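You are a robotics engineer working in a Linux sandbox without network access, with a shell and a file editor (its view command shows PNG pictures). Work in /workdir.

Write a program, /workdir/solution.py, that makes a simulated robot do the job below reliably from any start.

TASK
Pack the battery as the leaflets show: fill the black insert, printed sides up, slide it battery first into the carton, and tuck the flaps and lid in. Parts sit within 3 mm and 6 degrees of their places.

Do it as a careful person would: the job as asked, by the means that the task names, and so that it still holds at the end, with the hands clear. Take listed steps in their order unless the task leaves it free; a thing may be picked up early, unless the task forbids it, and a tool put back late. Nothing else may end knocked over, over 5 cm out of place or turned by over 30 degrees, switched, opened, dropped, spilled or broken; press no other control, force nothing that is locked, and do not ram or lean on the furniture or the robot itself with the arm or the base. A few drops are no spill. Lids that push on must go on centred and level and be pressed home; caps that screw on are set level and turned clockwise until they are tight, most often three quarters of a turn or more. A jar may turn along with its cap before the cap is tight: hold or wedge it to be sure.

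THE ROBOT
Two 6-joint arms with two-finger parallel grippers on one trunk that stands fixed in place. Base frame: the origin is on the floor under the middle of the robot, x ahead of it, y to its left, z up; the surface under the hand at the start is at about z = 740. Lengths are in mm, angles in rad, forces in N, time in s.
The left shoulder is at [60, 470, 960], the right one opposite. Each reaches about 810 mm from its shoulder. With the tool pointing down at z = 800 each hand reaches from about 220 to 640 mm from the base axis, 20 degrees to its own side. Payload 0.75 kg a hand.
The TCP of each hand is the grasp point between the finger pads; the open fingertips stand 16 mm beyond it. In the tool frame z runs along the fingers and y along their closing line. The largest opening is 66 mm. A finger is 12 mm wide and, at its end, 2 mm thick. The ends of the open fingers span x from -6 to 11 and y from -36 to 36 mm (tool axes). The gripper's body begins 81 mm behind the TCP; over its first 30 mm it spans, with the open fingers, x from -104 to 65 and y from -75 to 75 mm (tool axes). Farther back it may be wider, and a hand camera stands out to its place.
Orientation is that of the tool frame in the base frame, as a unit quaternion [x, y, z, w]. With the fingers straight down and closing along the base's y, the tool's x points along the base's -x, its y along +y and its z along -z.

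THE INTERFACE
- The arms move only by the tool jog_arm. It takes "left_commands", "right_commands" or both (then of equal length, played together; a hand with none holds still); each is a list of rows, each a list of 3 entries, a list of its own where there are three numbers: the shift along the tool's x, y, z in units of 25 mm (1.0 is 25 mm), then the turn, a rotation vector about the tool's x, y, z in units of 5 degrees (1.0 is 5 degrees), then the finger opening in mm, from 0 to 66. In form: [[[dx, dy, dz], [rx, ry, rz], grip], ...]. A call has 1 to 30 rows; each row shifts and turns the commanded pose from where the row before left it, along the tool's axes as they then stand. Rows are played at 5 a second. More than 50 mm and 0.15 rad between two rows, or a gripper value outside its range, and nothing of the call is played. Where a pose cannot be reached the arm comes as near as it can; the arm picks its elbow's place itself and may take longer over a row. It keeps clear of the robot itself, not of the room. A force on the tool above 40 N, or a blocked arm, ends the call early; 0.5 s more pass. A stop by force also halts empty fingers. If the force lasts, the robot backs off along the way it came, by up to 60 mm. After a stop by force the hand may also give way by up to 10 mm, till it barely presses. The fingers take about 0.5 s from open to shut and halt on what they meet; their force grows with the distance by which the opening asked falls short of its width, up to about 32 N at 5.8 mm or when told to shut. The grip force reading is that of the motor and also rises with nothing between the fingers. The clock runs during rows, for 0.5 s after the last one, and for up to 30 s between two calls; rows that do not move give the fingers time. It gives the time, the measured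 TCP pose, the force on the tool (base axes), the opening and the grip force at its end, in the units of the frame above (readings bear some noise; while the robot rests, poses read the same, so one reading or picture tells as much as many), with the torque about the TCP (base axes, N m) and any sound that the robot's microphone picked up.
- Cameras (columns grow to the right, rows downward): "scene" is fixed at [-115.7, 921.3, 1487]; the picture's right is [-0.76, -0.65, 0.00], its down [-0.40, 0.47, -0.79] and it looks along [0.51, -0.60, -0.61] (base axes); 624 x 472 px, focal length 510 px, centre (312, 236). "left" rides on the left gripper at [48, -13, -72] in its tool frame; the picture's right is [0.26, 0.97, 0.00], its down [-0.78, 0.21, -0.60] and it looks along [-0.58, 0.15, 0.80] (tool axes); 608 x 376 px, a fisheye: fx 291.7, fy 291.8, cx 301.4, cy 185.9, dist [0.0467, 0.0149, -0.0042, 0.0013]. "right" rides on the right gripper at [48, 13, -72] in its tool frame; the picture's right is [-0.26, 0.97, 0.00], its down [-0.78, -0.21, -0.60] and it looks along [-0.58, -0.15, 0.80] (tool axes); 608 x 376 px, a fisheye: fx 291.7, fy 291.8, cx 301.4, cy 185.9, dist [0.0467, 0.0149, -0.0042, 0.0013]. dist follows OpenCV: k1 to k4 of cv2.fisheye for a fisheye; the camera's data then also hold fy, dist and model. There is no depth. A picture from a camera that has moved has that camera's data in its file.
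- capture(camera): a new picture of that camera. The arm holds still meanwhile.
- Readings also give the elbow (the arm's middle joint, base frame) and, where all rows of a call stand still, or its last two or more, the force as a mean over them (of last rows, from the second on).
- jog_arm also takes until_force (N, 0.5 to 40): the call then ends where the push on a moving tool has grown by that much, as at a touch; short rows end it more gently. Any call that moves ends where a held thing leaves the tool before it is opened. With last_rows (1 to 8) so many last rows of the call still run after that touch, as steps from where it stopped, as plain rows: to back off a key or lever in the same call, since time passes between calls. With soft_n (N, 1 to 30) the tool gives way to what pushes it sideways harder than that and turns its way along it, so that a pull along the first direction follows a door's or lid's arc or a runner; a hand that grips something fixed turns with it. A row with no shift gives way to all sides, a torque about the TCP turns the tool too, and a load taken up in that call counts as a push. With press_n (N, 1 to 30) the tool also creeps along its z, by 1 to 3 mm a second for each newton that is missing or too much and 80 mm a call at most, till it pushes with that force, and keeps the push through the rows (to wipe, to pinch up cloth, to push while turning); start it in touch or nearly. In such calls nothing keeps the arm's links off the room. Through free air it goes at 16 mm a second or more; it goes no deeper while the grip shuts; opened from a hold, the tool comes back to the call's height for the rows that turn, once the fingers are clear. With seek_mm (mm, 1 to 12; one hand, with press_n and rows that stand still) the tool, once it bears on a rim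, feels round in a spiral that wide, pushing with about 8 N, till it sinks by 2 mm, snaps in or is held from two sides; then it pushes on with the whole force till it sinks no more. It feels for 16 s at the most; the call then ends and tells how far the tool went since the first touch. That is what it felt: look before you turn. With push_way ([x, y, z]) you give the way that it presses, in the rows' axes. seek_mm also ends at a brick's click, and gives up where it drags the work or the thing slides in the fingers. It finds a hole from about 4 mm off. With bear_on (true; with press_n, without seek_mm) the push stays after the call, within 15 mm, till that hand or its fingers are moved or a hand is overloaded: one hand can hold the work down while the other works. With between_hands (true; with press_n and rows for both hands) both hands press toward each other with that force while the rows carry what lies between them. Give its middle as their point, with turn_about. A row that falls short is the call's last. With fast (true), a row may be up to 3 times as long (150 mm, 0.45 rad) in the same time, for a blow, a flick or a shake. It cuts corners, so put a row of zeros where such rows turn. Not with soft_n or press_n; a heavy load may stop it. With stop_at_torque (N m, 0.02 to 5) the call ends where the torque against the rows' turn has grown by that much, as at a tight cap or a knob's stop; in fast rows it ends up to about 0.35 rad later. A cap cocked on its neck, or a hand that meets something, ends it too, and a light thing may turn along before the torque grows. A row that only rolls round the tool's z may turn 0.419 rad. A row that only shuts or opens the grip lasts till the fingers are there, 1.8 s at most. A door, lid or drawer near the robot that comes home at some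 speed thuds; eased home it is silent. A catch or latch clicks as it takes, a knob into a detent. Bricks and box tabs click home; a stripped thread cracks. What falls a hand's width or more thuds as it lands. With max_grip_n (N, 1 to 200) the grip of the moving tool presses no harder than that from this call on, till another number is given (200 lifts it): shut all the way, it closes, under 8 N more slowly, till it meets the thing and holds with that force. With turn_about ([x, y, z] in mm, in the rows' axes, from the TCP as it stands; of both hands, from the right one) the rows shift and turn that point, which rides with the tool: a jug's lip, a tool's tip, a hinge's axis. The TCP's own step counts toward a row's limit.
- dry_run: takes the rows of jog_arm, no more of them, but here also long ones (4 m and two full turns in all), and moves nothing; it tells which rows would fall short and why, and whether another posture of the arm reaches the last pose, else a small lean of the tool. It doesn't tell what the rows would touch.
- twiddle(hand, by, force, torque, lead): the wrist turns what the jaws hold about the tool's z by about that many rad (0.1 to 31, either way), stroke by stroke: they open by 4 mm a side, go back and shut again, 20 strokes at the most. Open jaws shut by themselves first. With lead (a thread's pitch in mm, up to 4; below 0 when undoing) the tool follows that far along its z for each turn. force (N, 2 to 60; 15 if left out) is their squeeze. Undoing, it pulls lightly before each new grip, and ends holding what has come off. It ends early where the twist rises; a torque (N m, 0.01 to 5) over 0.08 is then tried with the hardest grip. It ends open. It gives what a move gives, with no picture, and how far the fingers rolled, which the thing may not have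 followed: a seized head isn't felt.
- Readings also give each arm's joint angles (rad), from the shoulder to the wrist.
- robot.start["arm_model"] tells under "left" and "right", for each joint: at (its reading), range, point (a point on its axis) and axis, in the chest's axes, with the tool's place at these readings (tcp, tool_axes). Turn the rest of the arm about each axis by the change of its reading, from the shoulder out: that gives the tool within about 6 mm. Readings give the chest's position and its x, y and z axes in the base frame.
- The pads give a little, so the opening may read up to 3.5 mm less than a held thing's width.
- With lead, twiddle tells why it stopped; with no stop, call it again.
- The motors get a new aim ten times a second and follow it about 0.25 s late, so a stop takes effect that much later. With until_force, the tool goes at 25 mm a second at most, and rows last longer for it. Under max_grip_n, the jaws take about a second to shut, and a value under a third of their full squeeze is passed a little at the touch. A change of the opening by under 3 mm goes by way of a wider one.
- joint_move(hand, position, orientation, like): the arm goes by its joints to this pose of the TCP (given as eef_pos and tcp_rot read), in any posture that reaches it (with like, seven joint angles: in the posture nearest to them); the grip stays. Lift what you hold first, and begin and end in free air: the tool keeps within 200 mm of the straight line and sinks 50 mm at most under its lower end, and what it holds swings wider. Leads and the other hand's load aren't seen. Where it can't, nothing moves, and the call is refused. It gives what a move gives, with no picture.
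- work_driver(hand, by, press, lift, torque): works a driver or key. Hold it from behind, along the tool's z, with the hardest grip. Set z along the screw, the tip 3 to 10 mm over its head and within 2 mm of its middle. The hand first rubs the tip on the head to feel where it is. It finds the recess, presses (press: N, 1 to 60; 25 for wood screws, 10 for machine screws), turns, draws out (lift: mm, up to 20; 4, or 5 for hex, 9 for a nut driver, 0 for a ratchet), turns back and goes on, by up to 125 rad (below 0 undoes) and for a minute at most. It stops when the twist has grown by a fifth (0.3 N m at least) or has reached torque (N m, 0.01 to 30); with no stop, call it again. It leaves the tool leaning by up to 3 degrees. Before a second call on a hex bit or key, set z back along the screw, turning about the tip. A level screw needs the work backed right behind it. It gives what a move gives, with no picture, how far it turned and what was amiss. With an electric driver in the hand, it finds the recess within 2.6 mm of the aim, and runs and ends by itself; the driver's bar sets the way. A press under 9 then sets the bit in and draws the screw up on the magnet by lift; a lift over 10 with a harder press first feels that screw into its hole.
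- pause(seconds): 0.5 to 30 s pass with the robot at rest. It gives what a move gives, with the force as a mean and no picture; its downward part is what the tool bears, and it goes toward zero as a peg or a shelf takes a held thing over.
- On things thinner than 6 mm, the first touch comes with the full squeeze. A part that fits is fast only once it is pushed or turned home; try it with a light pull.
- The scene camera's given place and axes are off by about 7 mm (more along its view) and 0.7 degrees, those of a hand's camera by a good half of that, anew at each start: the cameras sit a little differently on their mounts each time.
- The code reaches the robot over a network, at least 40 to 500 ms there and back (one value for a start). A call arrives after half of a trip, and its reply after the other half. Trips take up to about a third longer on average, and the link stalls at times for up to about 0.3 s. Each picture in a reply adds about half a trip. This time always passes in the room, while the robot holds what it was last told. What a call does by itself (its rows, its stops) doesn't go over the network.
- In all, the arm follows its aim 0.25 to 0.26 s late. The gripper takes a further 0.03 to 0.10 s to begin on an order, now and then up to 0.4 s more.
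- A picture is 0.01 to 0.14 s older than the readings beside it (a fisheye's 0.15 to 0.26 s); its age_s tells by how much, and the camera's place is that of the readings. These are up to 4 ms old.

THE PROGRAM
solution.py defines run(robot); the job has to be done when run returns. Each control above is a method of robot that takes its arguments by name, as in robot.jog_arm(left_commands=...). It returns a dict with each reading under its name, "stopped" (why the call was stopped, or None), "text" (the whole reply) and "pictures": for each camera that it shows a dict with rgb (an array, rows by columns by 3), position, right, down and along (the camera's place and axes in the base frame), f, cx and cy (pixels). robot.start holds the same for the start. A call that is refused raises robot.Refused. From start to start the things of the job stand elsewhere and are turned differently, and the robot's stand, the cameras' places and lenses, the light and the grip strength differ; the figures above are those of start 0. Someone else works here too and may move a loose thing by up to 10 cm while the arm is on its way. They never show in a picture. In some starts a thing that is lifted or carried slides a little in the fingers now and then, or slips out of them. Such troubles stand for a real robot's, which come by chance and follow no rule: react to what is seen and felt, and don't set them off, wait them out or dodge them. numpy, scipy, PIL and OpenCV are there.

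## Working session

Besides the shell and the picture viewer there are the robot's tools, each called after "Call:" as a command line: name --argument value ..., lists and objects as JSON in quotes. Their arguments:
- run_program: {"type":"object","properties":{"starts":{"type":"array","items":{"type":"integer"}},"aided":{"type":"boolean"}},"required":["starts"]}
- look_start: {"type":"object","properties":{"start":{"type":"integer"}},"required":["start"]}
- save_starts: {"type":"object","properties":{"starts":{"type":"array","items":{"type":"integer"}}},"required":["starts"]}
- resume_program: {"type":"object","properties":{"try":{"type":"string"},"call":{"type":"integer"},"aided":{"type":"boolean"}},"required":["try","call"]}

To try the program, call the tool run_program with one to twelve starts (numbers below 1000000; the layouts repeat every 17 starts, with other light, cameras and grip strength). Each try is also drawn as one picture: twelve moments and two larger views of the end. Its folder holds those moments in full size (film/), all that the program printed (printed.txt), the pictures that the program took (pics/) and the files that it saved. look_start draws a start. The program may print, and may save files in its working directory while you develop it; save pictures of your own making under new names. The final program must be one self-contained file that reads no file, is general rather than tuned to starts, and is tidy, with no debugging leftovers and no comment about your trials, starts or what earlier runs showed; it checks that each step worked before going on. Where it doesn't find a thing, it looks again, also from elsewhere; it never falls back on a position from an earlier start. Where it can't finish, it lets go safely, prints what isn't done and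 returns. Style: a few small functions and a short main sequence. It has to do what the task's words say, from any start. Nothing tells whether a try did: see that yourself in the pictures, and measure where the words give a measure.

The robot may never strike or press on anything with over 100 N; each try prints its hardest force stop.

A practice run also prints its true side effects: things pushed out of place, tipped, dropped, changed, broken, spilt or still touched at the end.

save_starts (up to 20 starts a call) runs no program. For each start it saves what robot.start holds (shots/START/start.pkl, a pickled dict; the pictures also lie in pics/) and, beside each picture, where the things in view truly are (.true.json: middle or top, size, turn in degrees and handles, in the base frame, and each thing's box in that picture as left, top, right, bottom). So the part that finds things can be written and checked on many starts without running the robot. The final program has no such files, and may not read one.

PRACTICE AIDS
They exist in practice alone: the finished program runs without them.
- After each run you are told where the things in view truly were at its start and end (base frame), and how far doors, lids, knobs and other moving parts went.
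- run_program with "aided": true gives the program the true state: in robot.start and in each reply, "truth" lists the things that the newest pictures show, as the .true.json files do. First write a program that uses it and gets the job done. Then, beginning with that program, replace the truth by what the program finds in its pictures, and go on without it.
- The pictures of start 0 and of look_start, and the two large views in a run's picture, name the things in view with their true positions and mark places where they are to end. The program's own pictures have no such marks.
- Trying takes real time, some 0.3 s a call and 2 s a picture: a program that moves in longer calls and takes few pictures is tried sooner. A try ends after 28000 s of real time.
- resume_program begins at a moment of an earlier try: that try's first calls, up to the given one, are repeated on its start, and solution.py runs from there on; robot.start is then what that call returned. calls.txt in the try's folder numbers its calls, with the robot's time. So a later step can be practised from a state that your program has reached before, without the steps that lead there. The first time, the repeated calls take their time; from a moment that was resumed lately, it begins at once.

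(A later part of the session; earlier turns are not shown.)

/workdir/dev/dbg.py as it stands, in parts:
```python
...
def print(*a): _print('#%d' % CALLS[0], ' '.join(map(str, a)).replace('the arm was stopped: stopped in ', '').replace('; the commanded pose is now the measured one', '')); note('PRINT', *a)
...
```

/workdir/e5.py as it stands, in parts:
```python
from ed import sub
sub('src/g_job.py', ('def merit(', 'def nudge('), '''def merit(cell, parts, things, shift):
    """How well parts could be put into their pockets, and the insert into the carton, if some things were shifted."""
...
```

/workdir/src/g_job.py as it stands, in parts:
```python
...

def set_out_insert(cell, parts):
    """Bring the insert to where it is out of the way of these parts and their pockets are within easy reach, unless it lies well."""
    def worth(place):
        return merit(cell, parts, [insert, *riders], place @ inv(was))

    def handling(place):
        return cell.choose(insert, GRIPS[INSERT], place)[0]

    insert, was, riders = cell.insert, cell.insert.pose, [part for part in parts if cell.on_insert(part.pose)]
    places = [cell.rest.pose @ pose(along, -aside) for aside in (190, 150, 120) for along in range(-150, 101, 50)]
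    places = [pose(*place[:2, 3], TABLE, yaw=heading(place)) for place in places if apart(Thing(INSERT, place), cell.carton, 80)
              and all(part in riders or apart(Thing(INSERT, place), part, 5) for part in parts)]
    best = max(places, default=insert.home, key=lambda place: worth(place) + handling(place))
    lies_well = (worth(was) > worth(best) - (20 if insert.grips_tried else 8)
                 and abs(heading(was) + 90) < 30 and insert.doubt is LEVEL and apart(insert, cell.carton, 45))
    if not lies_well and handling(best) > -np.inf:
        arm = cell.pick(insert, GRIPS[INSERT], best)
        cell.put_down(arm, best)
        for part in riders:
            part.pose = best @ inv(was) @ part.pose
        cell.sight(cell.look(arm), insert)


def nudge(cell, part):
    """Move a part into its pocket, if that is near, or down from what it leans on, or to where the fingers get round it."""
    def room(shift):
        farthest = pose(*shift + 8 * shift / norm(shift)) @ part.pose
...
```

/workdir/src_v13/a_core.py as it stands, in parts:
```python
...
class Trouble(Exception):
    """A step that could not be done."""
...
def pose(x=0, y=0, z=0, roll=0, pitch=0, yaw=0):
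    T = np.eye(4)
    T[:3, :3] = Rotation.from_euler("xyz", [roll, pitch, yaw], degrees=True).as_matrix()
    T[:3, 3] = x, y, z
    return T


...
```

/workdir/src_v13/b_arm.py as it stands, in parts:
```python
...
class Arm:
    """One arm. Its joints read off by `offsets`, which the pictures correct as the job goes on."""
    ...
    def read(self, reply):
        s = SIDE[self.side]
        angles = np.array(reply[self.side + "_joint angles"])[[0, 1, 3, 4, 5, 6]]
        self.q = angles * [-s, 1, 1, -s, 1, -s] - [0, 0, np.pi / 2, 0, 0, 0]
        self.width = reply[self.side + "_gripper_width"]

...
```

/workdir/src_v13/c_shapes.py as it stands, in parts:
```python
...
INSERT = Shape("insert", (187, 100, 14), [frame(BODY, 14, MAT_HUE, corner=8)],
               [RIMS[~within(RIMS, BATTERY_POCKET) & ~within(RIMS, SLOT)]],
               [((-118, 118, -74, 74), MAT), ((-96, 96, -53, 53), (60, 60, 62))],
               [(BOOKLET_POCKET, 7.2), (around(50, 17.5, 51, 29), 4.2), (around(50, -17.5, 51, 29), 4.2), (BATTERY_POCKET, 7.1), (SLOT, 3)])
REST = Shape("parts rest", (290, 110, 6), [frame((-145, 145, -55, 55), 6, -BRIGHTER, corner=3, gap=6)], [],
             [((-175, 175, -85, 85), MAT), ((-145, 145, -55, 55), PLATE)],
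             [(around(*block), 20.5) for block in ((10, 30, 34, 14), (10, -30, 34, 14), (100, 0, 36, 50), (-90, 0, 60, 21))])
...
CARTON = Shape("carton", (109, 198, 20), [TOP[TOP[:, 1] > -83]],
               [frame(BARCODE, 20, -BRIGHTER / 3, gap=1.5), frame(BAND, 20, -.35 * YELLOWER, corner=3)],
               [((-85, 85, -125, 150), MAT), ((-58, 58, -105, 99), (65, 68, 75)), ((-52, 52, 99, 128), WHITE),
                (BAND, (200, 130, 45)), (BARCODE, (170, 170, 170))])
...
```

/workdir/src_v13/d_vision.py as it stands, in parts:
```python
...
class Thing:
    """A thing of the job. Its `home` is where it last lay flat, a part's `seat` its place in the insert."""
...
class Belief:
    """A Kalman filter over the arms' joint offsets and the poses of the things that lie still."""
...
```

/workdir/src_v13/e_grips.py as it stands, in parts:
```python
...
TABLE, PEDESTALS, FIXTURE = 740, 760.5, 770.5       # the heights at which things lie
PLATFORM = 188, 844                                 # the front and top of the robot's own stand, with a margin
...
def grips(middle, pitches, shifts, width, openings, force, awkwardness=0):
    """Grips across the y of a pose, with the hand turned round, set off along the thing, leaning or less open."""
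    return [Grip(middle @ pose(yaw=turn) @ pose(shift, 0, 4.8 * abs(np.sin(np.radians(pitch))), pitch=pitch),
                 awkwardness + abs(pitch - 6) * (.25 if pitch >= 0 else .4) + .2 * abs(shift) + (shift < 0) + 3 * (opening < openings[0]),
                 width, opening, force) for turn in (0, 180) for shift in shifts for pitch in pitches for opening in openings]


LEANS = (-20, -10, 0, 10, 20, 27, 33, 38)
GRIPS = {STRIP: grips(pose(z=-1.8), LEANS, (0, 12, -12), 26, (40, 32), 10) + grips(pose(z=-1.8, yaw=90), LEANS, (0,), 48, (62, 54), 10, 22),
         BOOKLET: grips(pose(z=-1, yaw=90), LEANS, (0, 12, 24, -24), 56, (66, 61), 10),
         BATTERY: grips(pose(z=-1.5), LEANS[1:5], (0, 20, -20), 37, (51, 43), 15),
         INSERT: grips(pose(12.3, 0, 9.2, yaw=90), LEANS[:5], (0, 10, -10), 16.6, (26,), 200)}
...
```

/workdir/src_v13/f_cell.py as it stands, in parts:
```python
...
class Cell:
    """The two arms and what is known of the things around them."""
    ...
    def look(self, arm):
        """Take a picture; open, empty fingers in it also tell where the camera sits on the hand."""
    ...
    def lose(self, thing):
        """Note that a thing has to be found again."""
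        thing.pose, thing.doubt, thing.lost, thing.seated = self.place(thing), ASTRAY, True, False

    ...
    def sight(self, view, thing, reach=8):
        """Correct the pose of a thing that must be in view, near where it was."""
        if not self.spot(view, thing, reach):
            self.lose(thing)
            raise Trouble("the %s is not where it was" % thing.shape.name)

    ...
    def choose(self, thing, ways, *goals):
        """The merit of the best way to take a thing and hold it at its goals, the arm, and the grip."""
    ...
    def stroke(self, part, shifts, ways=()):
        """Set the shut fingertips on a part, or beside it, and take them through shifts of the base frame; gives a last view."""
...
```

View /workdir/runs/119_start98/film.png

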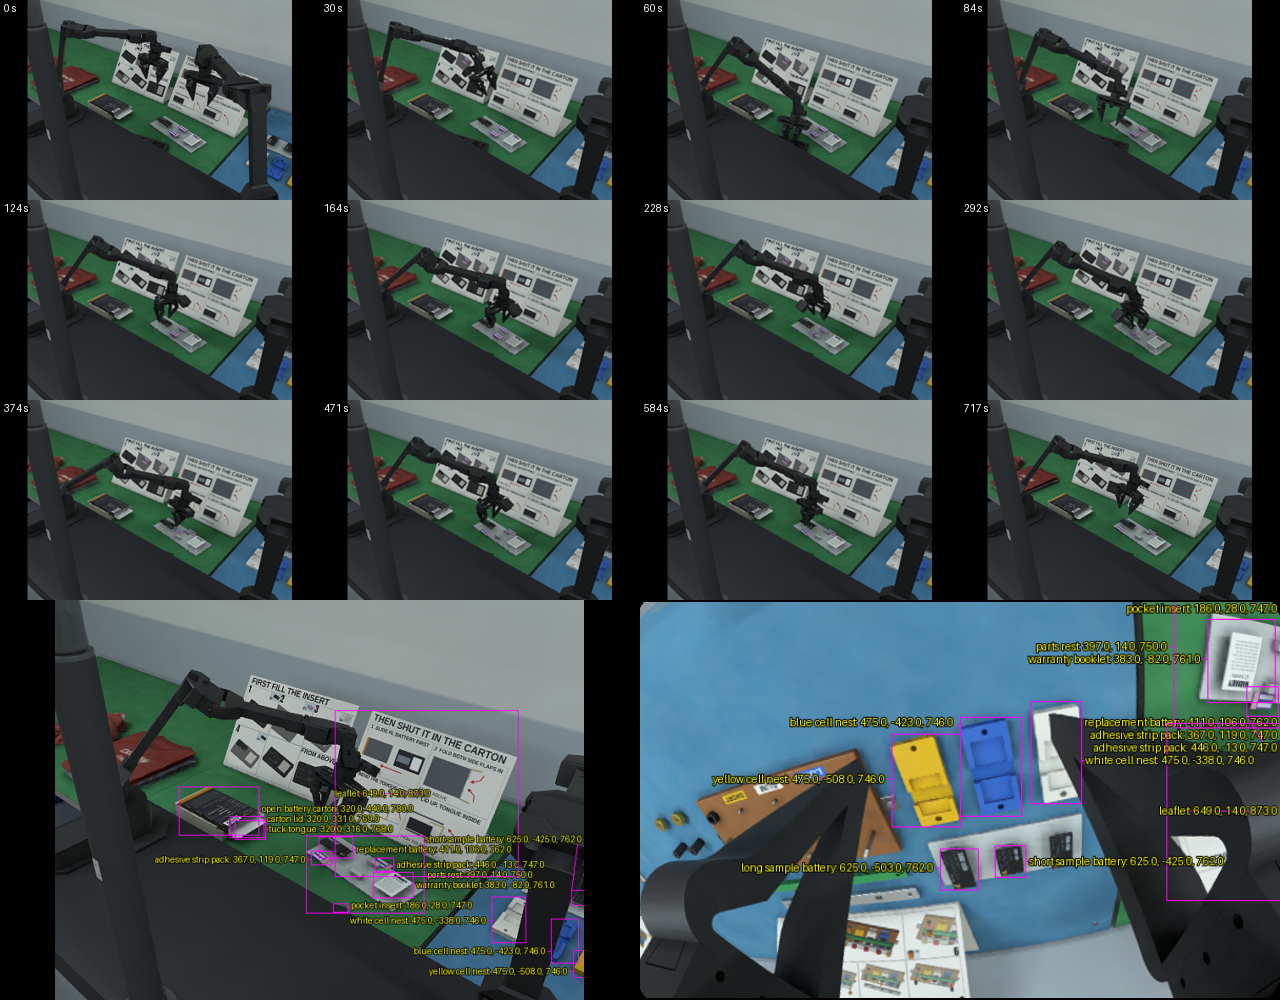

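```bash
cd /workdir && python3 - <<'EOF'
import cv2,numpy as np
r='runs/119_start98/pics/'
n=['019','023','024','028','031','058','063','065','070']
ims=[]
for k in n:
    im=cv2.imread(r+k+'_left.png'); im=cv2.resize(im,(486,300)); im=np.clip(255*(im/255.)**.65,0,255).astype(np.uint8); cv2.putText(im,k,(4,18),0,.6,(0,255,255),2); ims.append(im)
cv2.imwrite('v/b.png',np.vstack([np.hstack(ims[i:i+3]) for i in (0,3,6)]))
EOF
cat src/f_cell.py; sed -n 1,48p src/e_grips.py
```

```text
# ---------------------------------------------------------------- finding, picking and placing

LOOKOUTS = (390, 430), (480, 220), (320, 200), (300, -30), (450, 0), (300, 400), (470, 480), (380, 110)
VANTAGES = [pose(x, y, 940, pitch=32, yaw=90) for x in range(260, 560, 20) for y in range(-100, 560, 20)]
FIRST_LOOKS = {"left": ((-10, 170, 32, 90), (-140, 170, 32, 90), (-70, 130, 32, 90)),
               "right": ((-30, 180, 32, -90), (-30, 110, 20, -50), (-30, 110, 32, -90), (-30, 140, 38, -110))}
IN_HAND = np.diag([2.5, .4, 1.2, 1, 3, .5]) ** 2
IN_POCKET = np.diag([3, 3, 3, 5, 5, 3]) ** 2
SEATED = {STRIP: (1.85, 2), BOOKLET: (2.6, 1.6), BATTERY: (2.6, 3.6)}   # how far a part may seem off its seat, and a corner over it


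class Cell:
    """The two arms and what is known of the things around them."""

    def __init__(self, robot):
        self.robot = robot
        self.left, self.right = Arm(robot, "left"), Arm(robot, "right")
        self.belief = Belief([self.left, self.right])
        self.carton = Thing(CARTON, pose(390, 430, FIXTURE))
        self.insert = Thing(INSERT, pose(300, 80, TABLE))
        self.rest = Thing(REST, pose(470, 100, TABLE))
        self.parts = []
        self.right.jump(pose(330, -430, 990))
        self.left.jump(pose(390, 430, 960, pitch=32, yaw=90))

    def look(self, arm):
        """Take a picture; open, empty fingers in it also tell where the camera sits on the hand."""
        view = View(arm, self.robot.capture(camera=arm.side)["pictures"][arm.side])
        unsure = arm.camera_doubt[2, 2] ** .5
        if arm.load is None and arm.width > 30 and unsure > .12:
            twist, known = view.descend(inv(arm.camera), finger_edges(arm.width), arm.camera_doubt, 2 + 6 * unsure, np.zeros(6))
            if view.agreement(inv(arm.camera) @ motion(twist), finger_edges(arm.width)) > .7:
                arm.camera, arm.camera_doubt = inv(motion(twist)) @ arm.camera, inv(inv(arm.camera_doubt) + known)
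        for hull in finger_hulls(arm.width):
            view.hide(inv(arm.camera), hull)
        self.belief.age(arm)
        return view

    def place(self, part):
        return self.insert.pose @ part.seat if part.seated else part.pose

    def lose(self, thing):
        """Note that a thing has to be found again."""
        thing.pose, thing.doubt, thing.lost, thing.seated = self.place(thing), ASTRAY, True, False

    def on_insert(self, place, margin=0):
        middle = (inv(self.insert.pose) @ place)[None, :3, 3]
        return INSERT.top(middle, margin)[0] > 0 and middle[0, 2] > -2

    def under_carton(self, place):
        middle = (inv(self.carton.pose) @ place)[None, :3, 3]
        return CARTON.top(middle)[0] > 0 and middle[0, 2] < -10

    def clearance(self, points, *but):
        """How high points stand over the table and over the things on it."""
        gaps = [points[:, 2] - TABLE]
        for thing in (self.rest, self.insert, *self.parts):
            if thing in self.belief.members and not thing.lost and thing not in but:
                local = apply(inv(self.place(thing)), points)
                gaps.append(local[:, 2] - thing.shape.top(local))
        return np.min(gaps, axis=0)

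    def edges(self, thing, place, marks=False):
        """The edges, or only the marks, of a thing at a place, but for those under the stand, in the carton or by the rest's rim."""
        edges = thing.shape.marks if marks else thing.shape.on_black if self.on_insert(place) else thing.shape.edges
        points = apply(place, edges[:, :3])
        in_carton = (thing is self.insert) & (CARTON.top(apply(inv(self.carton.pose), points), 8) > 0)
        outer, inner = (REST.top(apply(inv(self.rest.pose), points), margin) > 0 for margin in (4.5, -4.5))
        by_rim = (thing in self.parts) & outer & ~inner
        return edges[(points[:, 0] > PLATFORM[0] + 6) & ~in_carton & ~by_rim]

    def track(self, view, thing, reach=5, start=np.zeros(6)):
        """Correct a thing's pose from a picture; tells whether the thing shows near where it was."""
        T, edges = inv(view.pose) @ thing.pose, self.edges(thing, thing.pose)
        if not len(edges):
            return False
        fit, twist, known = view.align(T, edges, thing.doubt + self.belief.spread(view.arm, thing.pose), reach, 45, start)
        return fit > .55 and self.belief.take_in(view, thing, twist, known, view.agreement(T @ motion(twist), edges, 65) > .8)

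    def detect(self, view, thing):
        """Where a thing may lie in a picture, best first: how well it fits, how much of it shows, and its pose."""
        found, shape = [], thing.shape
        for place in [thing.pose] + view.candidates(shape, np.r_[view.pose[:2, 3], thing.pose[2, 3]], 170 + shape.size.max() / 2):
            T = inv(view.pose) @ place
            if len(self.edges(thing, place, True)) and not self.under_carton(place):
                fit, twist, _ = view.align(T, self.edges(thing, place), thing.doubt + self.belief.spread(view.arm, place),
                                           shape.size.max() / 14, 45)
                fit = (fit + view.agreement(T @ motion(twist), self.edges(thing, place, True), 20)) / 2
                if thing is self.insert and norm(between(thing.pose, place)) < 45:
                    fit += .15                      # near where it was, stray parts may cover its marks
                found.append((fit, view.share(T @ motion(twist), shape), place @ motion(twist * (thing.doubt.diagonal() > 1))))
        return sorted(found, key=lambda entry: -entry[0])

    def adopt(self, view, thing, place):
        """Take a thing to be at a new place, and to lie flat there if it can and the picture fits that about as well."""
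        gaps = self.clearance(apply(level(place), grid(2, 1 / 5).reshape(-1, 3) * thing.shape.size), thing, *self.parts)
        if place[2, 2] > (.988 if np.ptp(gaps) < 1 else .998) and abs(gaps.min()) < 4.5 and gaps[12] < gaps.min() + 1:
            flat, edges = up(level(place), -gaps.min()), self.edges(thing, place)
            fit = view.align(inv(view.pose) @ flat, edges, LEVEL + self.belief.spread(view.arm, flat), 4, 45)[0]
            if fit > view.agreement(inv(view.pose) @ place, edges, 45) - .05:
                place, thing.doubt = flat, LEVEL
        thing.pose = place
        self.belief.forget(thing, thing.doubt)
        return self.track(view, thing, 12) and self.track(view, thing)

    def spot(self, view, thing, reach=8):
        """Track a thing, if need be from where a search of the picture finds it nearby."""
        if self.track(view, thing, reach):
            return True
        if view.share(inv(view.pose) @ thing.pose, thing.shape) > .3:
            for fit, _, place in self.detect(view, thing):
                off = between(thing.pose, place)
                if fit > .83 and norm(off[:3]) < 45 and norm(off[3:]) < 20 and self.track(view, thing, 8, off):
                    return self.track(view, thing)
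        return False

    def sight(self, view, thing, reach=8):
        """Correct the pose of a thing that must be in view, near where it was."""
        if not self.spot(view, thing, reach):
            self.lose(thing)
            raise Trouble("the %s is not where it was" % thing.shape.name)

    def search(self, thing, wanted=lambda place: True):
        """Look for a thing from above: where it was, where something like it shows, and all over; gives the last view."""
        arm, shape, was = self.left, thing.shape, thing.pose
        hints = [was] + [pose(x, y, was[2, 3], yaw=90) for x, y in sorted(LOOKOUTS, key=lambda spot: norm(spot - was[:2, 3]))]
        spots = [spot for spot in VANTAGES if arm.slack(spot) > .1]
        for turn in range(14):
            view = self.look(arm)
            for other in (self.carton, self.insert, self.rest):
                in_view = view.share(inv(view.pose) @ other.pose, other.shape) > .25
                if other is not thing and other in self.belief.members and in_view and not other.lost:
                    self.spot(view, other, 10)
            found = [entry for entry in self.detect(view, thing) if entry[0] > .73 and wanted(entry[2])]
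            for fit, share, place in sorted(found, key=lambda entry: norm((entry[2] - was)[:3, 3]) / 300 - entry[0]):
                if fit > .84 - .006 * turn and share > .8 and self.adopt(view, thing, place):
                    thing.lost = False
                    return view
                if turn % 3 != 2:
                    hints.insert(0, place)
                    break
            hint = hints.pop(0) if hints else was
            best = max(spots, key=lambda spot: view.share(inv(spot @ arm.camera) @ hint, shape, 20) - norm((spot - hint)[:3, 3]) / 500)
            spots = [spot for spot in spots if norm((spot - best)[:3, 3]) > 30]
            self.travel(arm, best)
        raise Trouble("the %s was not found" % shape.name)

    def calibrate(self, arm, thing):
        """Let an arm look at a thing from two places, which tells how far its hand is turned from the readings."""
        spots = [pose(*thing.pose[:3, 3] + [0, y, z], pitch=pitch, yaw=yaw) for y, z, pitch, yaw in FIRST_LOOKS[arm.side]]
        for spot in [spot for spot in spots if arm.slack(spot) > .05][:2]:
            self.travel(arm, spot)
            self.sight(self.look(arm), thing, 10)
        arm.calibrated = True

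    def way_out(self, place, shape):
        """The shift that takes a load out from under the carton's open lid and away from the robot's stand."""
        points, at = apply(place, grid(4, 1 / 8).reshape(-1, 3) * shape.size), mouth(self.carton)
        x, y, z = apply(inv(at), points).T
        back = (y + 45)[(abs(x) < 65) & (y < 20) & (z < -10)].max(initial=0)
        return pose(*[max(0, PLATFORM[0] + 4 - points[:, 0].min()), 0, 0] - back * at[:3, 1])

    def travel(self, arm, target, height=800):
        """Go to a pose through free air; the other arm makes room, and the hand turns where nothing is near."""
        other = self.right if arm is self.left else self.left
        if other.pose[2, 3] < 980:
            other.move(up(other.pose, max(0, 830 - other.pose[2, 3])), pose(330, 430 * SIDE[other.side], 990))
        start, turns = arm.pose, abs(arm.solve(target)[5] - arm.q[5]) > .6
        if arm.load:
            start = self.way_out(start @ arm.hold, arm.load.shape) @ start
        way = [up(T, max(0, (810 if turns else height) - T[2, 3])) for T in (start, target)]
        if turns:
            lane = [pose(np.clip(T[0, 3], 325, max(325, self.rest.pose[0, 3] - 45)) - T[0, 3]) @ T for T in way]
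            way[1:1] = [T for T in lane if arm.slack(T) > 0]
        arm.move(start, *way, target, step=4 if arm.load is self.insert and self.parts[0].seated else 25)

    def choose(self, thing, ways, *goals):
        """The merit of the best way to take a thing and hold it at its goals, the arm, and the grip."""
        best = -np.inf, None, None
        for way in sorted(ways, key=lambda way: way.awkwardness):
            if AT_EASE - way.awkwardness > best[0]:
                grip = self.fit_in(thing, way)
                for arm, cost in ((self.left, grip.awkwardness), (self.right, grip.awkwardness + 4)):
                    merit = min(ease(arm, place @ grip.hand, self.rest) for place in (self.place(thing), *goals)) - cost
                    best = max(best, (merit, arm, grip), key=lambda option: option[0])
        return best

    def reach(self, thing, ways, *goals):
        """The best arm, ready for work, and its grip."""
        merit, arm, grip = self.choose(thing, ways, *goals)
        if merit == -np.inf:
            self.lose(thing)
            raise Trouble("the %s is out of reach" % thing.shape.name)
        if not arm.calibrated:
            self.calibrate(arm, self.insert)
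        return arm, grip

    def fit_in(self, thing, grip):
        """A grip raised till the fingertips just bear on what is there; that and earlier tries count against it."""
        tips = apply(grip.hand, fingertips(grip.width + 3, grip.opening))
        raised = max(0, -1.2 - self.clearance(apply(self.place(thing), tips)).min())
        misses = grip.force > 0 and tips[:, 2].min() + raised > thing.shape.size[2] - 2.2
        tries = sum(norm(between(grip.hand, hand)) < 14 for hand in thing.grips_tried)
        return grip._replace(hand=up(grip.hand, raised), awkwardness=np.inf if misses else grip.awkwardness + 6 * raised + 4 * tries)

    def grasp(self, thing, ways, goal):
        """Grip a thing so that it can be brought to its goal; gives the arm."""
        earlier = thing.grips_tried
        for height in (70, 25) if thing.doubt is LEVEL else (70, 60, 25):
            if height > 50:
                thing.grips_tried = earlier
                arm, grip = self.reach(thing, ways, goal)
                thing.grips_tried = [*earlier, grip.hand]
            arm.grip = 66
            self.travel(arm, up(thing.pose @ grip.hand, height), 800 if height > 50 else 0)
            view = self.look(arm)
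            if thing is not self.insert:
                self.track(view, self.insert if self.on_insert(thing.pose, 30) else self.rest, height / 6)
            self.sight(view, thing, height / 6)
        hand = thing.pose @ self.fit_in(thing, grip).hand
        arm.fingers(grip.opening)
        arm.move(hand @ pose(z=12), hand @ pose(z=4), step=8)
        arm.settle(hand @ pose(z=4), .6)
        for lower in (0, 1, 1.5):
            arm.move(up(hand, -lower), step=2, free=False)
            if (arm.pose - hand)[2, 3] < .7:
                break
        arm.fingers(grip.width - 6, grip.force, rows=6)
        arm.load, arm.hold = thing, inv(arm.pose) @ thing.pose
        arm.hold[1, 3] = inv(grip.hand)[1, 3]
        if thing.doubt is LEVEL:
            thing.home = thing.pose
        return arm

    def pick(self, thing, ways, goal):
        arm = self.grasp(thing, ways, goal)
        arm.move(up(arm.pose, 9), step=8)
        self.check_hold(arm, False)
        return arm

    def check_hold(self, arm, strict=True):
        """See how the hand holds its load; gives the view, with the load left out."""
        view, shape = self.look(arm), arm.load.shape
        if abs(arm.width - arm.grip - 4.5) > 3.5:
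            raise Trouble("the %s is not held" % shape.name)
        slopes = np.array([between(arm.hold, motion(step) @ arm.hold) * 100 for step in np.eye(6) / 100]).T
        edges = self.edges(arm.load, arm.pose @ arm.hold) if shape is INSERT else shape.on_black
        fit, twist, _ = view.align(inv(arm.camera) @ arm.hold, edges, slopes @ IN_HAND @ slopes.T, 5, 36)
        if fit > .65:
            arm.hold = arm.hold @ motion(twist)
        elif strict:
            raise Trouble("the %s has turned in the fingers" % shape.name)
        view.hide(inv(arm.camera) @ arm.hold, shape.corners)
        return view

    def release_pose(self, arm, place):
        """The hand's pose for letting go of its load at a place, with the fingertips clear of what is there."""
        hand, but = place @ inv(arm.hold), self.parts if arm.load is self.insert else []
        return up(hand, max(.5, 1.6 - self.clearance(apply(hand, fingertips(arm.width, arm.width + 5)), arm.load, *but).min()))

    def release(self, arm, place):
        arm.fingers(arm.width + 5)
        arm.load.pose, arm.load.doubt = place, LEVEL
        self.belief.forget(arm.load, LEVEL)
        arm.load = None
        arm.move(up(arm.pose, 25), step=8)
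        arm.fingers(66)

    def put_down(self, arm, place):
        """Set the load down at a free place."""
        arm.load.home = place
        self.travel(arm, up(place, 10) @ inv(arm.hold), 790)
        self.check_hold(arm, False)
        arm.move(self.release_pose(arm, place), step=4, free=False)
        self.release(arm, place)

    def pushes(self, part, shift):
        """The ways to set the shut fingertips beside a part so that they can push it by a shift, clear of all else."""
        size, way, ways = part.shape.size, np.r_[shift / norm(shift), 0], []
        back = -way @ part.pose[:3, :2]
        rim = apply(part.pose, [*back / abs(2 * back / size[:2]).max(), size[2]])
        for grip in RUBS:
            hand = pose(*rim - 9 * way, yaw=heading(part.pose)) @ grip.hand
            gaps = [self.clearance(apply(hand, fingertips(0, 0)) + far * way, part).min() for far in np.arange(0, norm(shift) + 14, 3)]
            lower = gaps[0] + 1 if gaps[0] < min(gaps) + .3 else min(gaps) - .7
            if min(gaps) > 1.6:
                ways.append(grip._replace(hand=inv(part.pose) @ up(hand, -min(lower, size[2] + 1))))
        return ways

    def hover(self, part, ways=()):
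        """See a part from close over it, or over one of these hand poses; gives the view and the hand's pose below."""
        upright = inv(self.place(part)) @ level(self.place(part))
        arm, grip = self.reach(part, ways or [way._replace(hand=upright @ way.hand) for way in RUBS])
        arm.grip = 66
        self.travel(arm, up(self.place(part) @ grip.hand, 45))
        view = self.look(arm)
        self.track(view, self.insert if self.on_insert(self.place(part), 30) else self.rest, 8)
        self.sight(view, self.insert if part.seated else part)
        return view, self.place(part) @ grip.hand

    def inspect(self, part):
        """Find anew, from near by, how a part lies."""
        part.doubt = ASTRAY
        self.belief.forget(part, ASTRAY)
        self.adopt(self.hover(part)[0], part, part.pose)

    def stroke(self, part, shifts, ways=()):
        """Set the shut fingertips on a part, or beside it, and take them through shifts of the base frame; gives a last view."""
        view, hand = self.hover(part, ways)
        arm = view.arm
        arm.fingers(0)
        arm.move(up(hand, 8), step=8)
        arm.move(*[shift @ hand for shift in shifts], step=4, free=False)
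        arm.move(up(arm.pose, 35), step=8)
        arm.fingers(66)
        return self.look(arm)

    def let_go(self):
        """Put back what a hand still holds, note where a fallen thing may lie, and draw the hands back."""
        for arm in (self.left, self.right):
            thing = arm.load
            inside = thing and depth(self.carton, arm.pose @ arm.hold) > 0
            if thing and not inside and arm.holds():
                with suppress(Trouble):
                    self.put_down(arm, thing.home)
            if thing:
                self.lose(thing)
            if arm.load:
                place, arm.load = arm.pose @ arm.hold, None
                thing.pose = place if inside else pose(*place[:2, 3], TABLE + 8, yaw=heading(place))
                arm.fingers(arm.width + 5)
            if arm.pose[2, 3] < 870:
                with suppress(Trouble):
                    arm.move(arm.pose @ pose(z=20), free=False)
                arm.jump(up(arm.pose, 880 - arm.pose[2, 3]))
                arm.fingers(66)
# ---------------------------------------------------------------- choosing an arm and a grip

TABLE, PEDESTALS, FIXTURE = 740, 760.5, 770.5       # the heights at which things lie
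PLATFORM = 188, 844                                 # the front and top of the robot's own stand, with a margin
LEAFLETS = 72, .36                                  # how near behind the rest's middle they may stand, and their slope
HAND = np.array([(x, y * side, z) for side in (1, -1) for x, y, z in (
    (-21, 75, 81), (28, 75, 81), (-65, 30, 70), (-45, 30, 70), (60, 25, 97), (118, 25, 111), (-21, 65, 41))])
FINGERTIP = np.vstack([[(-4.8, 0, -.5), (4.8, 0, .3), (-4.8, 3, -.7)], np.linspace((-4.8, 1.6, -.7), (-10.3, 13.2, 27), 19),
                       np.linspace((4.8, 3, .3), (14.4, 3.4, 27), 7)])
AT_EASE = 15                                        # the most that easy reach counts for
Grip = namedtuple("Grip", "hand awkwardness width opening force")


def grips(middle, pitches, shifts, width, openings, force, awkwardness=0):
    """Grips across the y of a pose, with the hand turned round, set off along the thing, leaning or less open."""
    return [Grip(middle @ pose(yaw=turn) @ pose(shift, 0, 4.8 * abs(np.sin(np.radians(pitch))), pitch=pitch),
                 awkwardness + abs(pitch - 6) * (.25 if pitch >= 0 else .4) + .2 * abs(shift) + (shift < 0) + 3 * (opening < openings[0]),
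                 width, opening, force) for turn in (0, 180) for shift in shifts for pitch in pitches for opening in openings]


LEANS = (-20, -10, 0, 10, 20, 27, 33, 38)
GRIPS = {STRIP: grips(pose(z=-1.8), LEANS, (0, 12, -12), 26, (40, 32), 10) + grips(pose(z=-1.8, yaw=90), LEANS, (0,), 48, (62, 54), 10, 22),
         BOOKLET: grips(pose(z=-1, yaw=90), LEANS, (0, 12, 24, -24), 56, (66, 61), 10),
         BATTERY: grips(pose(z=-1.5), LEANS[1:5], (0, 20, -20), 37, (51, 43), 15),
         INSERT: grips(pose(12.3, 0, 9.2, yaw=90), LEANS[:5], (0, 10, -10), 16.6, (26,), 200)}
FULL_GRIPS = grips(pose(12.3, 0, 9.2, yaw=90), (0, 5, 10), (0,), 16.6, (26,), 200)
TAIL_GRIPS = grips(pose(86.5, 0, 9.2, yaw=90), (0, 5, 10, 20), (0,), 14.1, (24,), 200)
RUBS = grips(pose(yaw=90), (0, 10, 20), (0,), 0, (0,), 0) + grips(pose(), (0, 10, 20), (0,), 0, (0,), 0)
CIRCLES = [pose(z=-4)] + [pose(7 * np.cos(turn), 7 * np.sin(turn), -4) for turn in np.arange(25) * np.pi / 3]
CONTENTS = [(STRIP, pose(10, -30, 20.5), pose(50, -17.5, 4.2)), (STRIP, pose(10, 30, 20.5), pose(50, 17.5, 4.2)),
            (BOOKLET, pose(100, 0, 20.5), pose(50, 0, 7.2)), (BATTERY, pose(-90, 0, 20.5), pose(-40.2, 0, 7.1))]


def fingertips(width, opening):
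    """The points that the fingertips pass between two widths."""
    return np.vstack([(FINGERTIP + [0, gap / 2, 0]) * [1, side, 1] for gap in np.linspace(width, opening, 4) for side in (1, -1)])


def ease(arm, hand, rest):
    """How well an arm reaches a pose and the air over it; at -inf it doesn't."""
    x, _, z = apply(hand, HAND).T
    behind = apply(inv(rest.pose) @ hand, HAND)[:, 1]
    room = np.min([np.maximum(x - PLATFORM[0], z - PLATFORM[1]), z - PEDESTALS - 8,
                   LEAFLETS[0] + LEAFLETS[1] * (z - TABLE) - behind + 5])
    slack = arm.slack(hand, up(hand, 35)) if room > 0 else 0
    return min(100 * slack, 8 + room, AT_EASE) if slack > .015 else -np.inf
```

View /workdir/v/b.png

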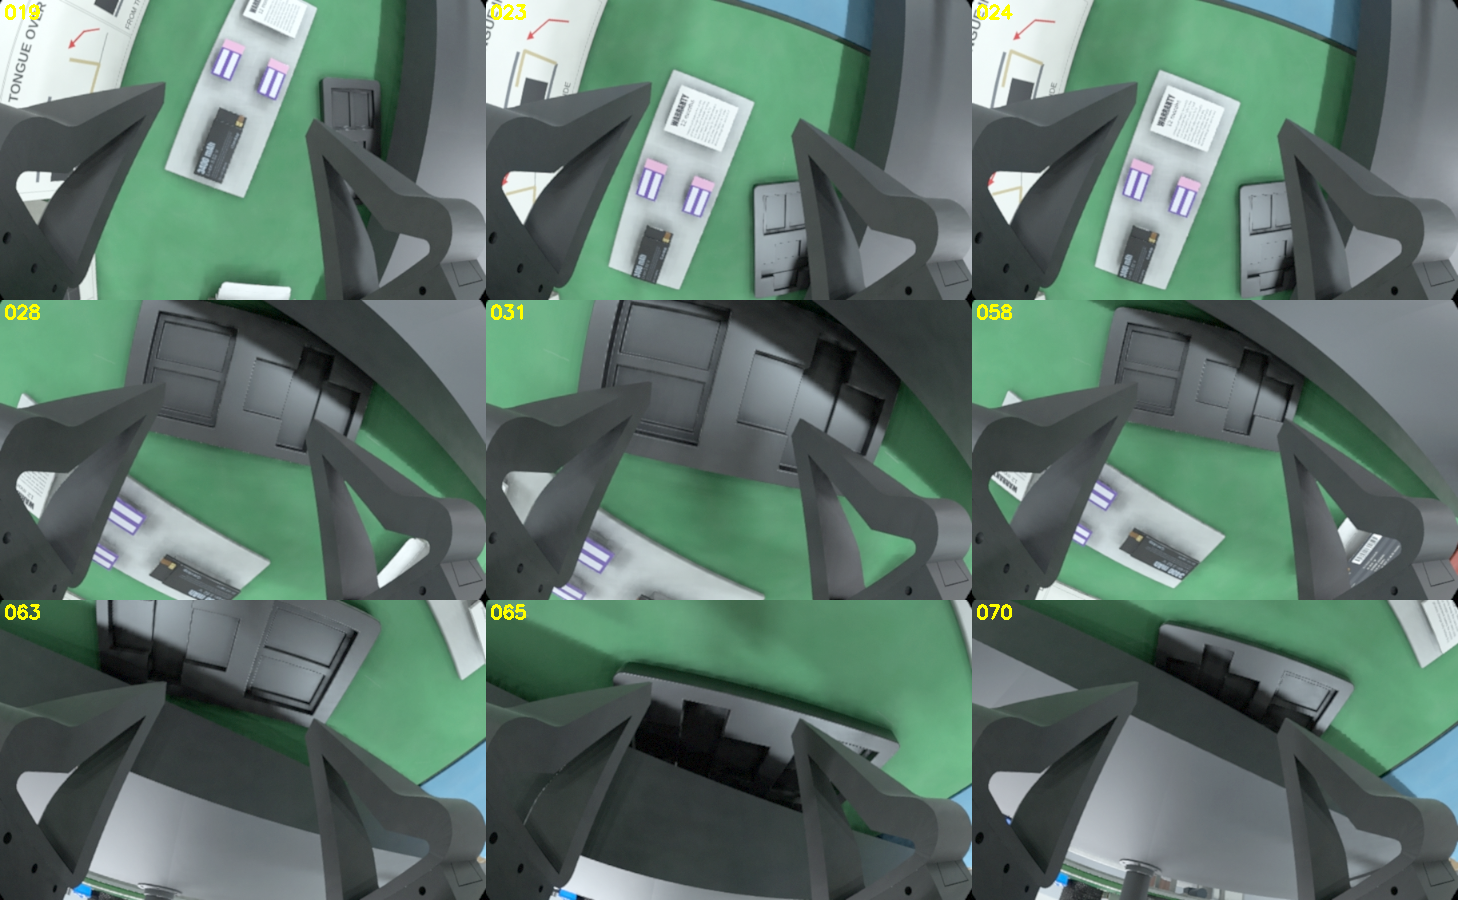

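View /workdir/v/a1.png

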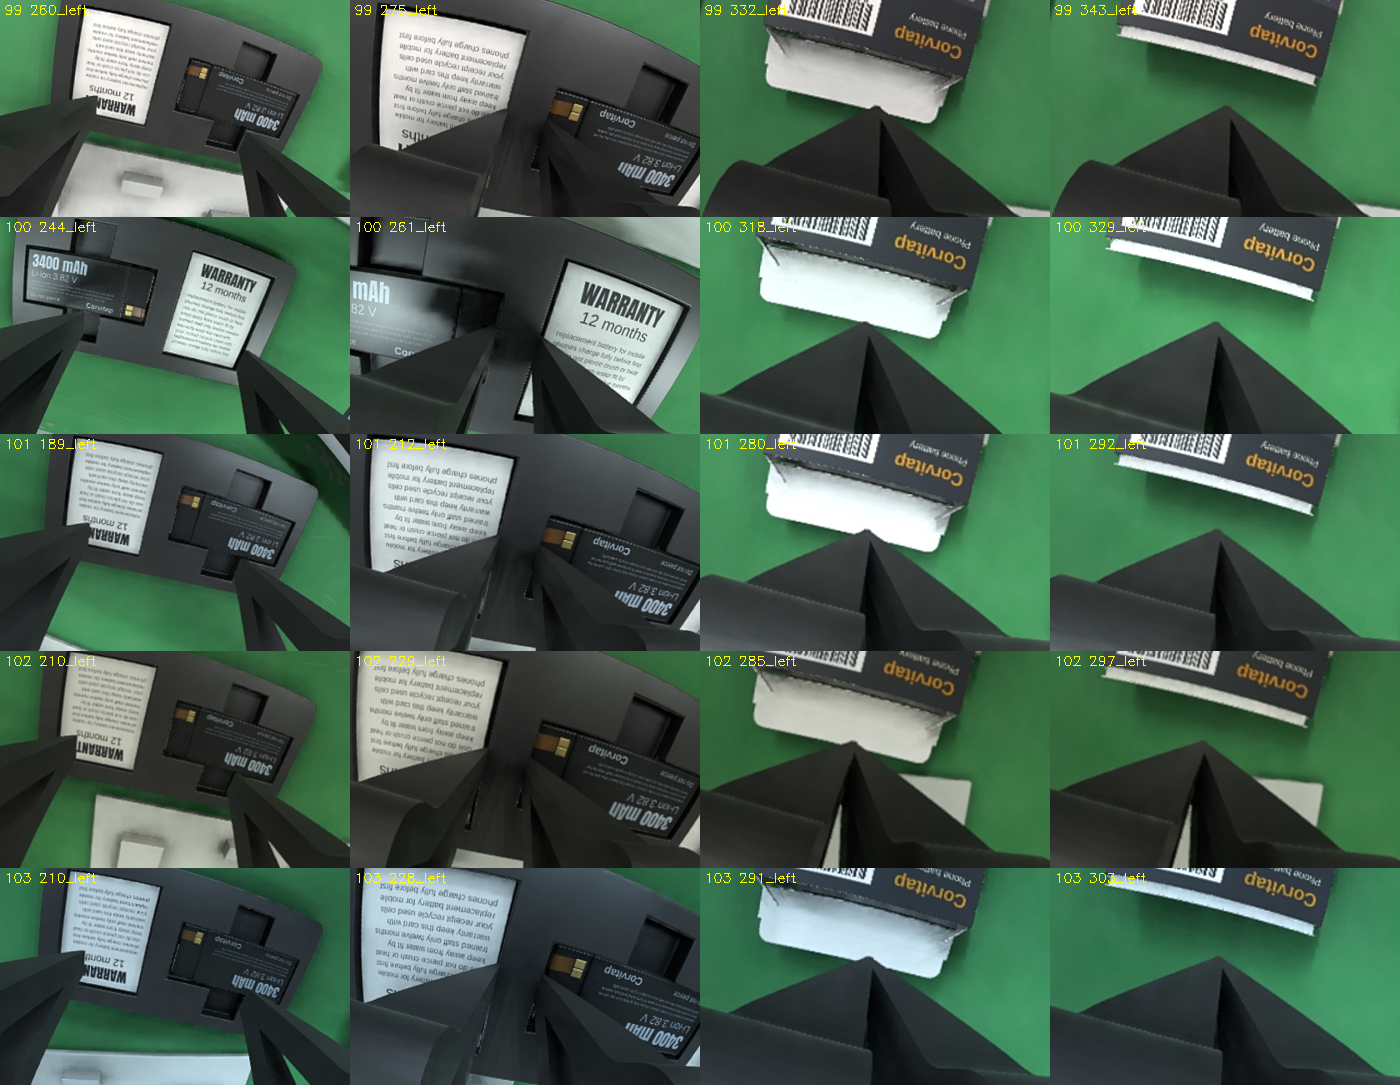

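View /workdir/v/a2.png

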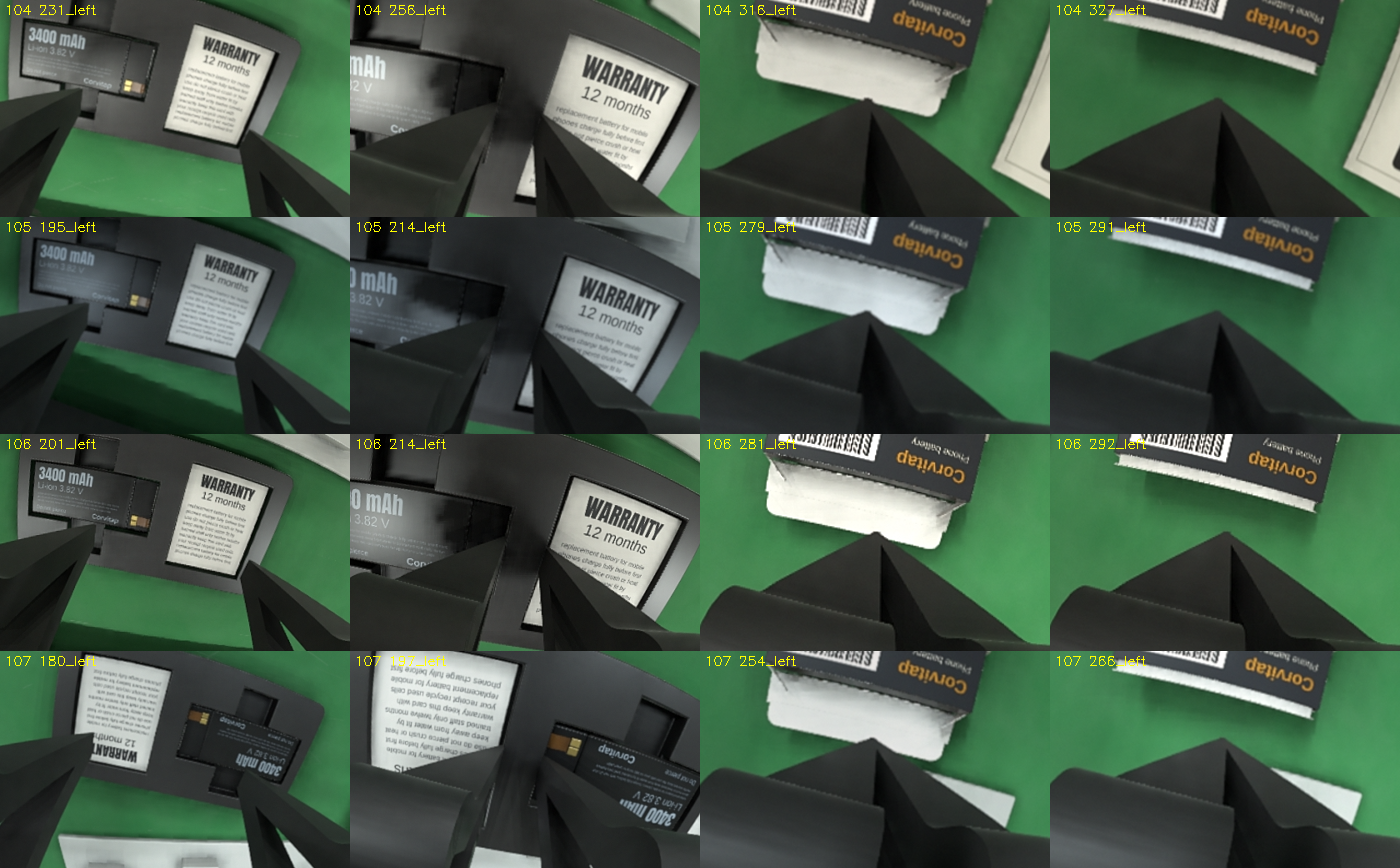

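```bash
cd /workdir && sed -n 52,66p src/c_shapes.py && PYTHONPATH=. python3 - <<'EOF'
from ed import sub
s=open('src/g_job.py').read()
s=s.replace('''def set_out_insert(cell, parts):''','''def draw_out(cell):
    """Draw the insert away from the robot's stand with the shut fingertips in one of its pockets."""
    cell.stroke(cell.insert, [pose(), pose(60)], HOOKS)
    cell.insert.pose = pose(40) @ cell.insert.pose
    cell.lose(cell.insert)
    raise Trouble("the insert had to be drawn away from the stand")


def set_out_insert(cell, parts):''')
s=s.replace('''        cell.sight(cell.look(arm), insert)


def nudge''','''        cell.sight(cell.look(arm), insert)
    elif not lies_well and was[0, 3] < PLATFORM[0] + 50:
        draw_out(cell)


def nudge''')
open('src/g_job.py','w').write(s)
s=open('src/e_grips.py').read()
s=s.replace('''CIRCLES =''','''HOOKS = [hook for x, y in ((30, 26), (70, 26), (-40, 34)) for side in (1, -1)
         for hook in grips(pose(x, side * y, 8, yaw=90), LEANS[:5], (0,), 0, (0,), 0, abs(x) / 10)]
CIRCLES =''')
open('src/e_grips.py','w').write(s)
EOF
python3 build.py final; cat off.py | head -30; cat > t84.py <<'EOF'
from off import *
c=Cell.__new__(Cell); c.robot=Rb; c.left,c.right=Arm(Rb,'left'),Arm(Rb,'right'); c.belief=Belief([c.left,c.right])
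c.rest=Thing(REST,pose(399,40,TABLE,yaw=-99)); c.parts=[]; c.carton=Thing(CARTON,pose(320,440,FIXTURE,yaw=180))
for y in (0,28,100,200):
  for h in (-73,-99,90):
    out=[]
    for x in (150,170,186,200,215,230):
        c.insert=Thing(INSERT,pose(x,y,TABLE,yaw=h)); c.insert.lost=False
        m,a,g=c.choose(c.insert,HOOKS); m2=c.choose(c.insert,GRIPS[INSERT])[0]
        out.append('%4.0f/%4.0f %s'%(m,m2,(a.side[0]+'%3.0f,%3.0f'%tuple(g.hand[:2,3])) if m>-np.inf else '        '))
    print(y,h,' | '.join(out))
EOF
python3 t84.py
```

```text
        """The height of the top at points, or near them if it is higher there."""
        heights = np.full(len(points), -99.)
        for box, height in self.relief:
            heights[within(points, box + np.array([-1, 1, -1, 1]) * (margin if height >= self.size[2] else -margin))] = height
        return heights


BOOKLET_POCKET, BATTERY_POCKET, SLOT = (20.6, 79.4, -37.7, 37.7), (-84.4, 4, -20.1, 20.1), (-53.6, -26.8, -40.8, 40.8)
RIMS = np.vstack([frame(box, 14, 3 * BRIGHTER, -1, -.2) for box in (BOOKLET_POCKET, BATTERY_POCKET, SLOT)])
BODY = -93.5, 93.5, -50, 50
INSERT = Shape("insert", (187, 100, 14), [frame(BODY, 14, MAT_HUE, corner=8)],
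               [RIMS[~within(RIMS, BATTERY_POCKET) & ~within(RIMS, SLOT)]],
               [((-118, 118, -74, 74), MAT), ((-96, 96, -53, 53), (60, 60, 62))],
               [(BOOKLET_POCKET, 7.2), (around(50, 17.5, 51, 29), 4.2), (around(50, -17.5, 51, 29), 4.2), (BATTERY_POCKET, 7.1), (SLOT, 3)])
REST = Shape("parts rest", (290, 110, 6), [frame((-145, 145, -55, 55), 6, -BRIGHTER, corner=3, gap=6)], [],
# offline helpers
from tools import pickle,save,tile,zoom,plot
import glob
for f in('a_core','b_arm','c_shapes','d_vision'): exec(open('src/%s.py'%f).read())
np.set_printoptions(precision=2,suppress=True,linewidth=200)
class Rb: start=pickle.load(open('/workdir/shots/0/start.pkl','rb'))
def pics(run): return [r for t,r in pickle.load(open('runs/%s/log.pkl'%run,'rb')) if t=='pic']
def mount(arm,view):
    T=inv(arm.camera);tw,known,met,shown=view.align(T,finger_edges(arm.width),arm.camera_doubt,min(24,2+8*arm.camera_doubt[0,0]**.5))
    if met>.5*shown: arm.camera=inv(T@motion(tw));arm.camera_doubt=inv(inv(arm.camera_doubt)+known)
    return tw,met,shown
def mkview(arm,r,cal=False):
    if hasattr(arm,'last'): arm.travel+=norm(between(links(arm.side,arm.last)[-1],links(arm.side,r['q'])[-1])*[1,1,1,3,3,3])
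    arm.last=arm.q=r['q'];arm.width=r['width'];v=View(arm,r['picture'])
    if cal: v.cal=mount(arm,v)
    for h in finger_hulls(arm.width): v.hide(inv(arm.camera),h)
    return v
NAMES={'insert':'pocket insert','parts rest':'parts rest','strip pack':'adhesive strip pack','booklet':'warranty booklet','battery':'replacement battery','carton':'open battery carton'}
def truths(P):
    T={}
    for r in P:
        for t in r['truth'] or []:
            if 'yaw' in t and not any(norm(u[:2,3]-t['centre'][:2])<3 for u in T.get(t['name'],[])): T.setdefault(t['name'],[]).append(pose(*t['centre'][:2],740 if t['name']=='parts rest' else t['foot_top_z'][0],yaw=t['yaw']))
    return T
def draw(view,T,edges,im=None,s=2):
    if im is None: im=cv2.resize(view.lens['rgb'],None,fx=s,fy=s,interpolation=cv2.INTER_CUBIC)
    at,n,way,shows=view.feel_edges(T,edges,2)
    for a,w in zip(at[shows],way[shows]): cv2.circle(im,tuple(((a+.5)*s*8-4).astype(int)),10,(0,255,255) if abs(w)<1 else (255,0,0),-1,cv2.LINE_AA,3)
    return im
for f in sorted(glob.glob('src/[e-z]_*.py')): exec(open(f).read())
0 -73 -inf/-inf          |   -3/-inf l 70, 26 |    2/-inf l 30, 26 |    6/  -1 l 30, 26 |    8/   5 l 30, 26 |   11/  10 l 30, 26
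0 -99 -inf/-inf          |    1/-inf l-40, 34 |    5/-inf l-40, 34 |    8/   2 l-40, 34 |   10/   6 l-40, 34 |   11/  10 l 30, 26
0 90 -inf/-inf          |    2/-inf l 30,-26 |    6/   2 l 30,-26 |    7/   6 l-40,-34 |   10/   9 l-40,-34 |   11/  10 l 30,-26
28 -73 -inf/-inf          |   -3/-inf l 70, 26 |    2/-inf l 30, 26 |    6/  -1 l 30, 26 |    8/   5 l 30, 26 |   11/  10 l 30, 26
28 -99 -inf/-inf          |    1/-inf l-40, 34 |    5/-inf l-40, 34 |    8/   2 l-40, 34 |   10/   6 l-40, 34 |   11/  10 l 30, 26
28 90 -inf/-inf          |    2/-inf l 30,-26 |    6/   2 l 30,-26 |    8/   6 l-40,-34 |   10/   9 l-40,-34 |   11/  10 l 30,-26
100 -73 -inf/-inf          |   -3/-inf l 70, 26 |    2/-inf l 30, 26 |    6/  -1 l 30, 26 |    8/   5 l 30, 26 |   11/  10 l 30, 26
100 -99 -inf/-inf          |    1/-inf l-40, 34 |    5/-inf l-40, 34 |    8/   2 l-40, 34 |   10/   6 l-40, 34 |   11/  10 l 30, 26
100 90 -inf/-inf          |    2/-inf l 30,-26 |    6/   2 l 30,-26 |    8/   6 l-40,-34 |   10/   9 l-40,-34 |   11/  10 l 30,-26
200 -73 -inf/-inf          |   -3/-inf l 70, 26 |    2/-inf l 30, 26 |    6/  -1 l 30, 26 |    8/   5 l 30, 26 |   11/  10 l 30, 26
200 -99 -inf/-inf          |    1/-inf l-40, 34 |    5/-inf l-40, 34 |    8/   2 l-40, 34 |   10/   6 l-40, 34 |   11/  10 l 30, 26
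200 90 -inf/-inf          |    2/-inf l 30,-26 |    6/   2 l 30,-26 |    8/   6 l-40,-34 |   10/   9 l-40,-34 |   11/  10 l 30,-26
```

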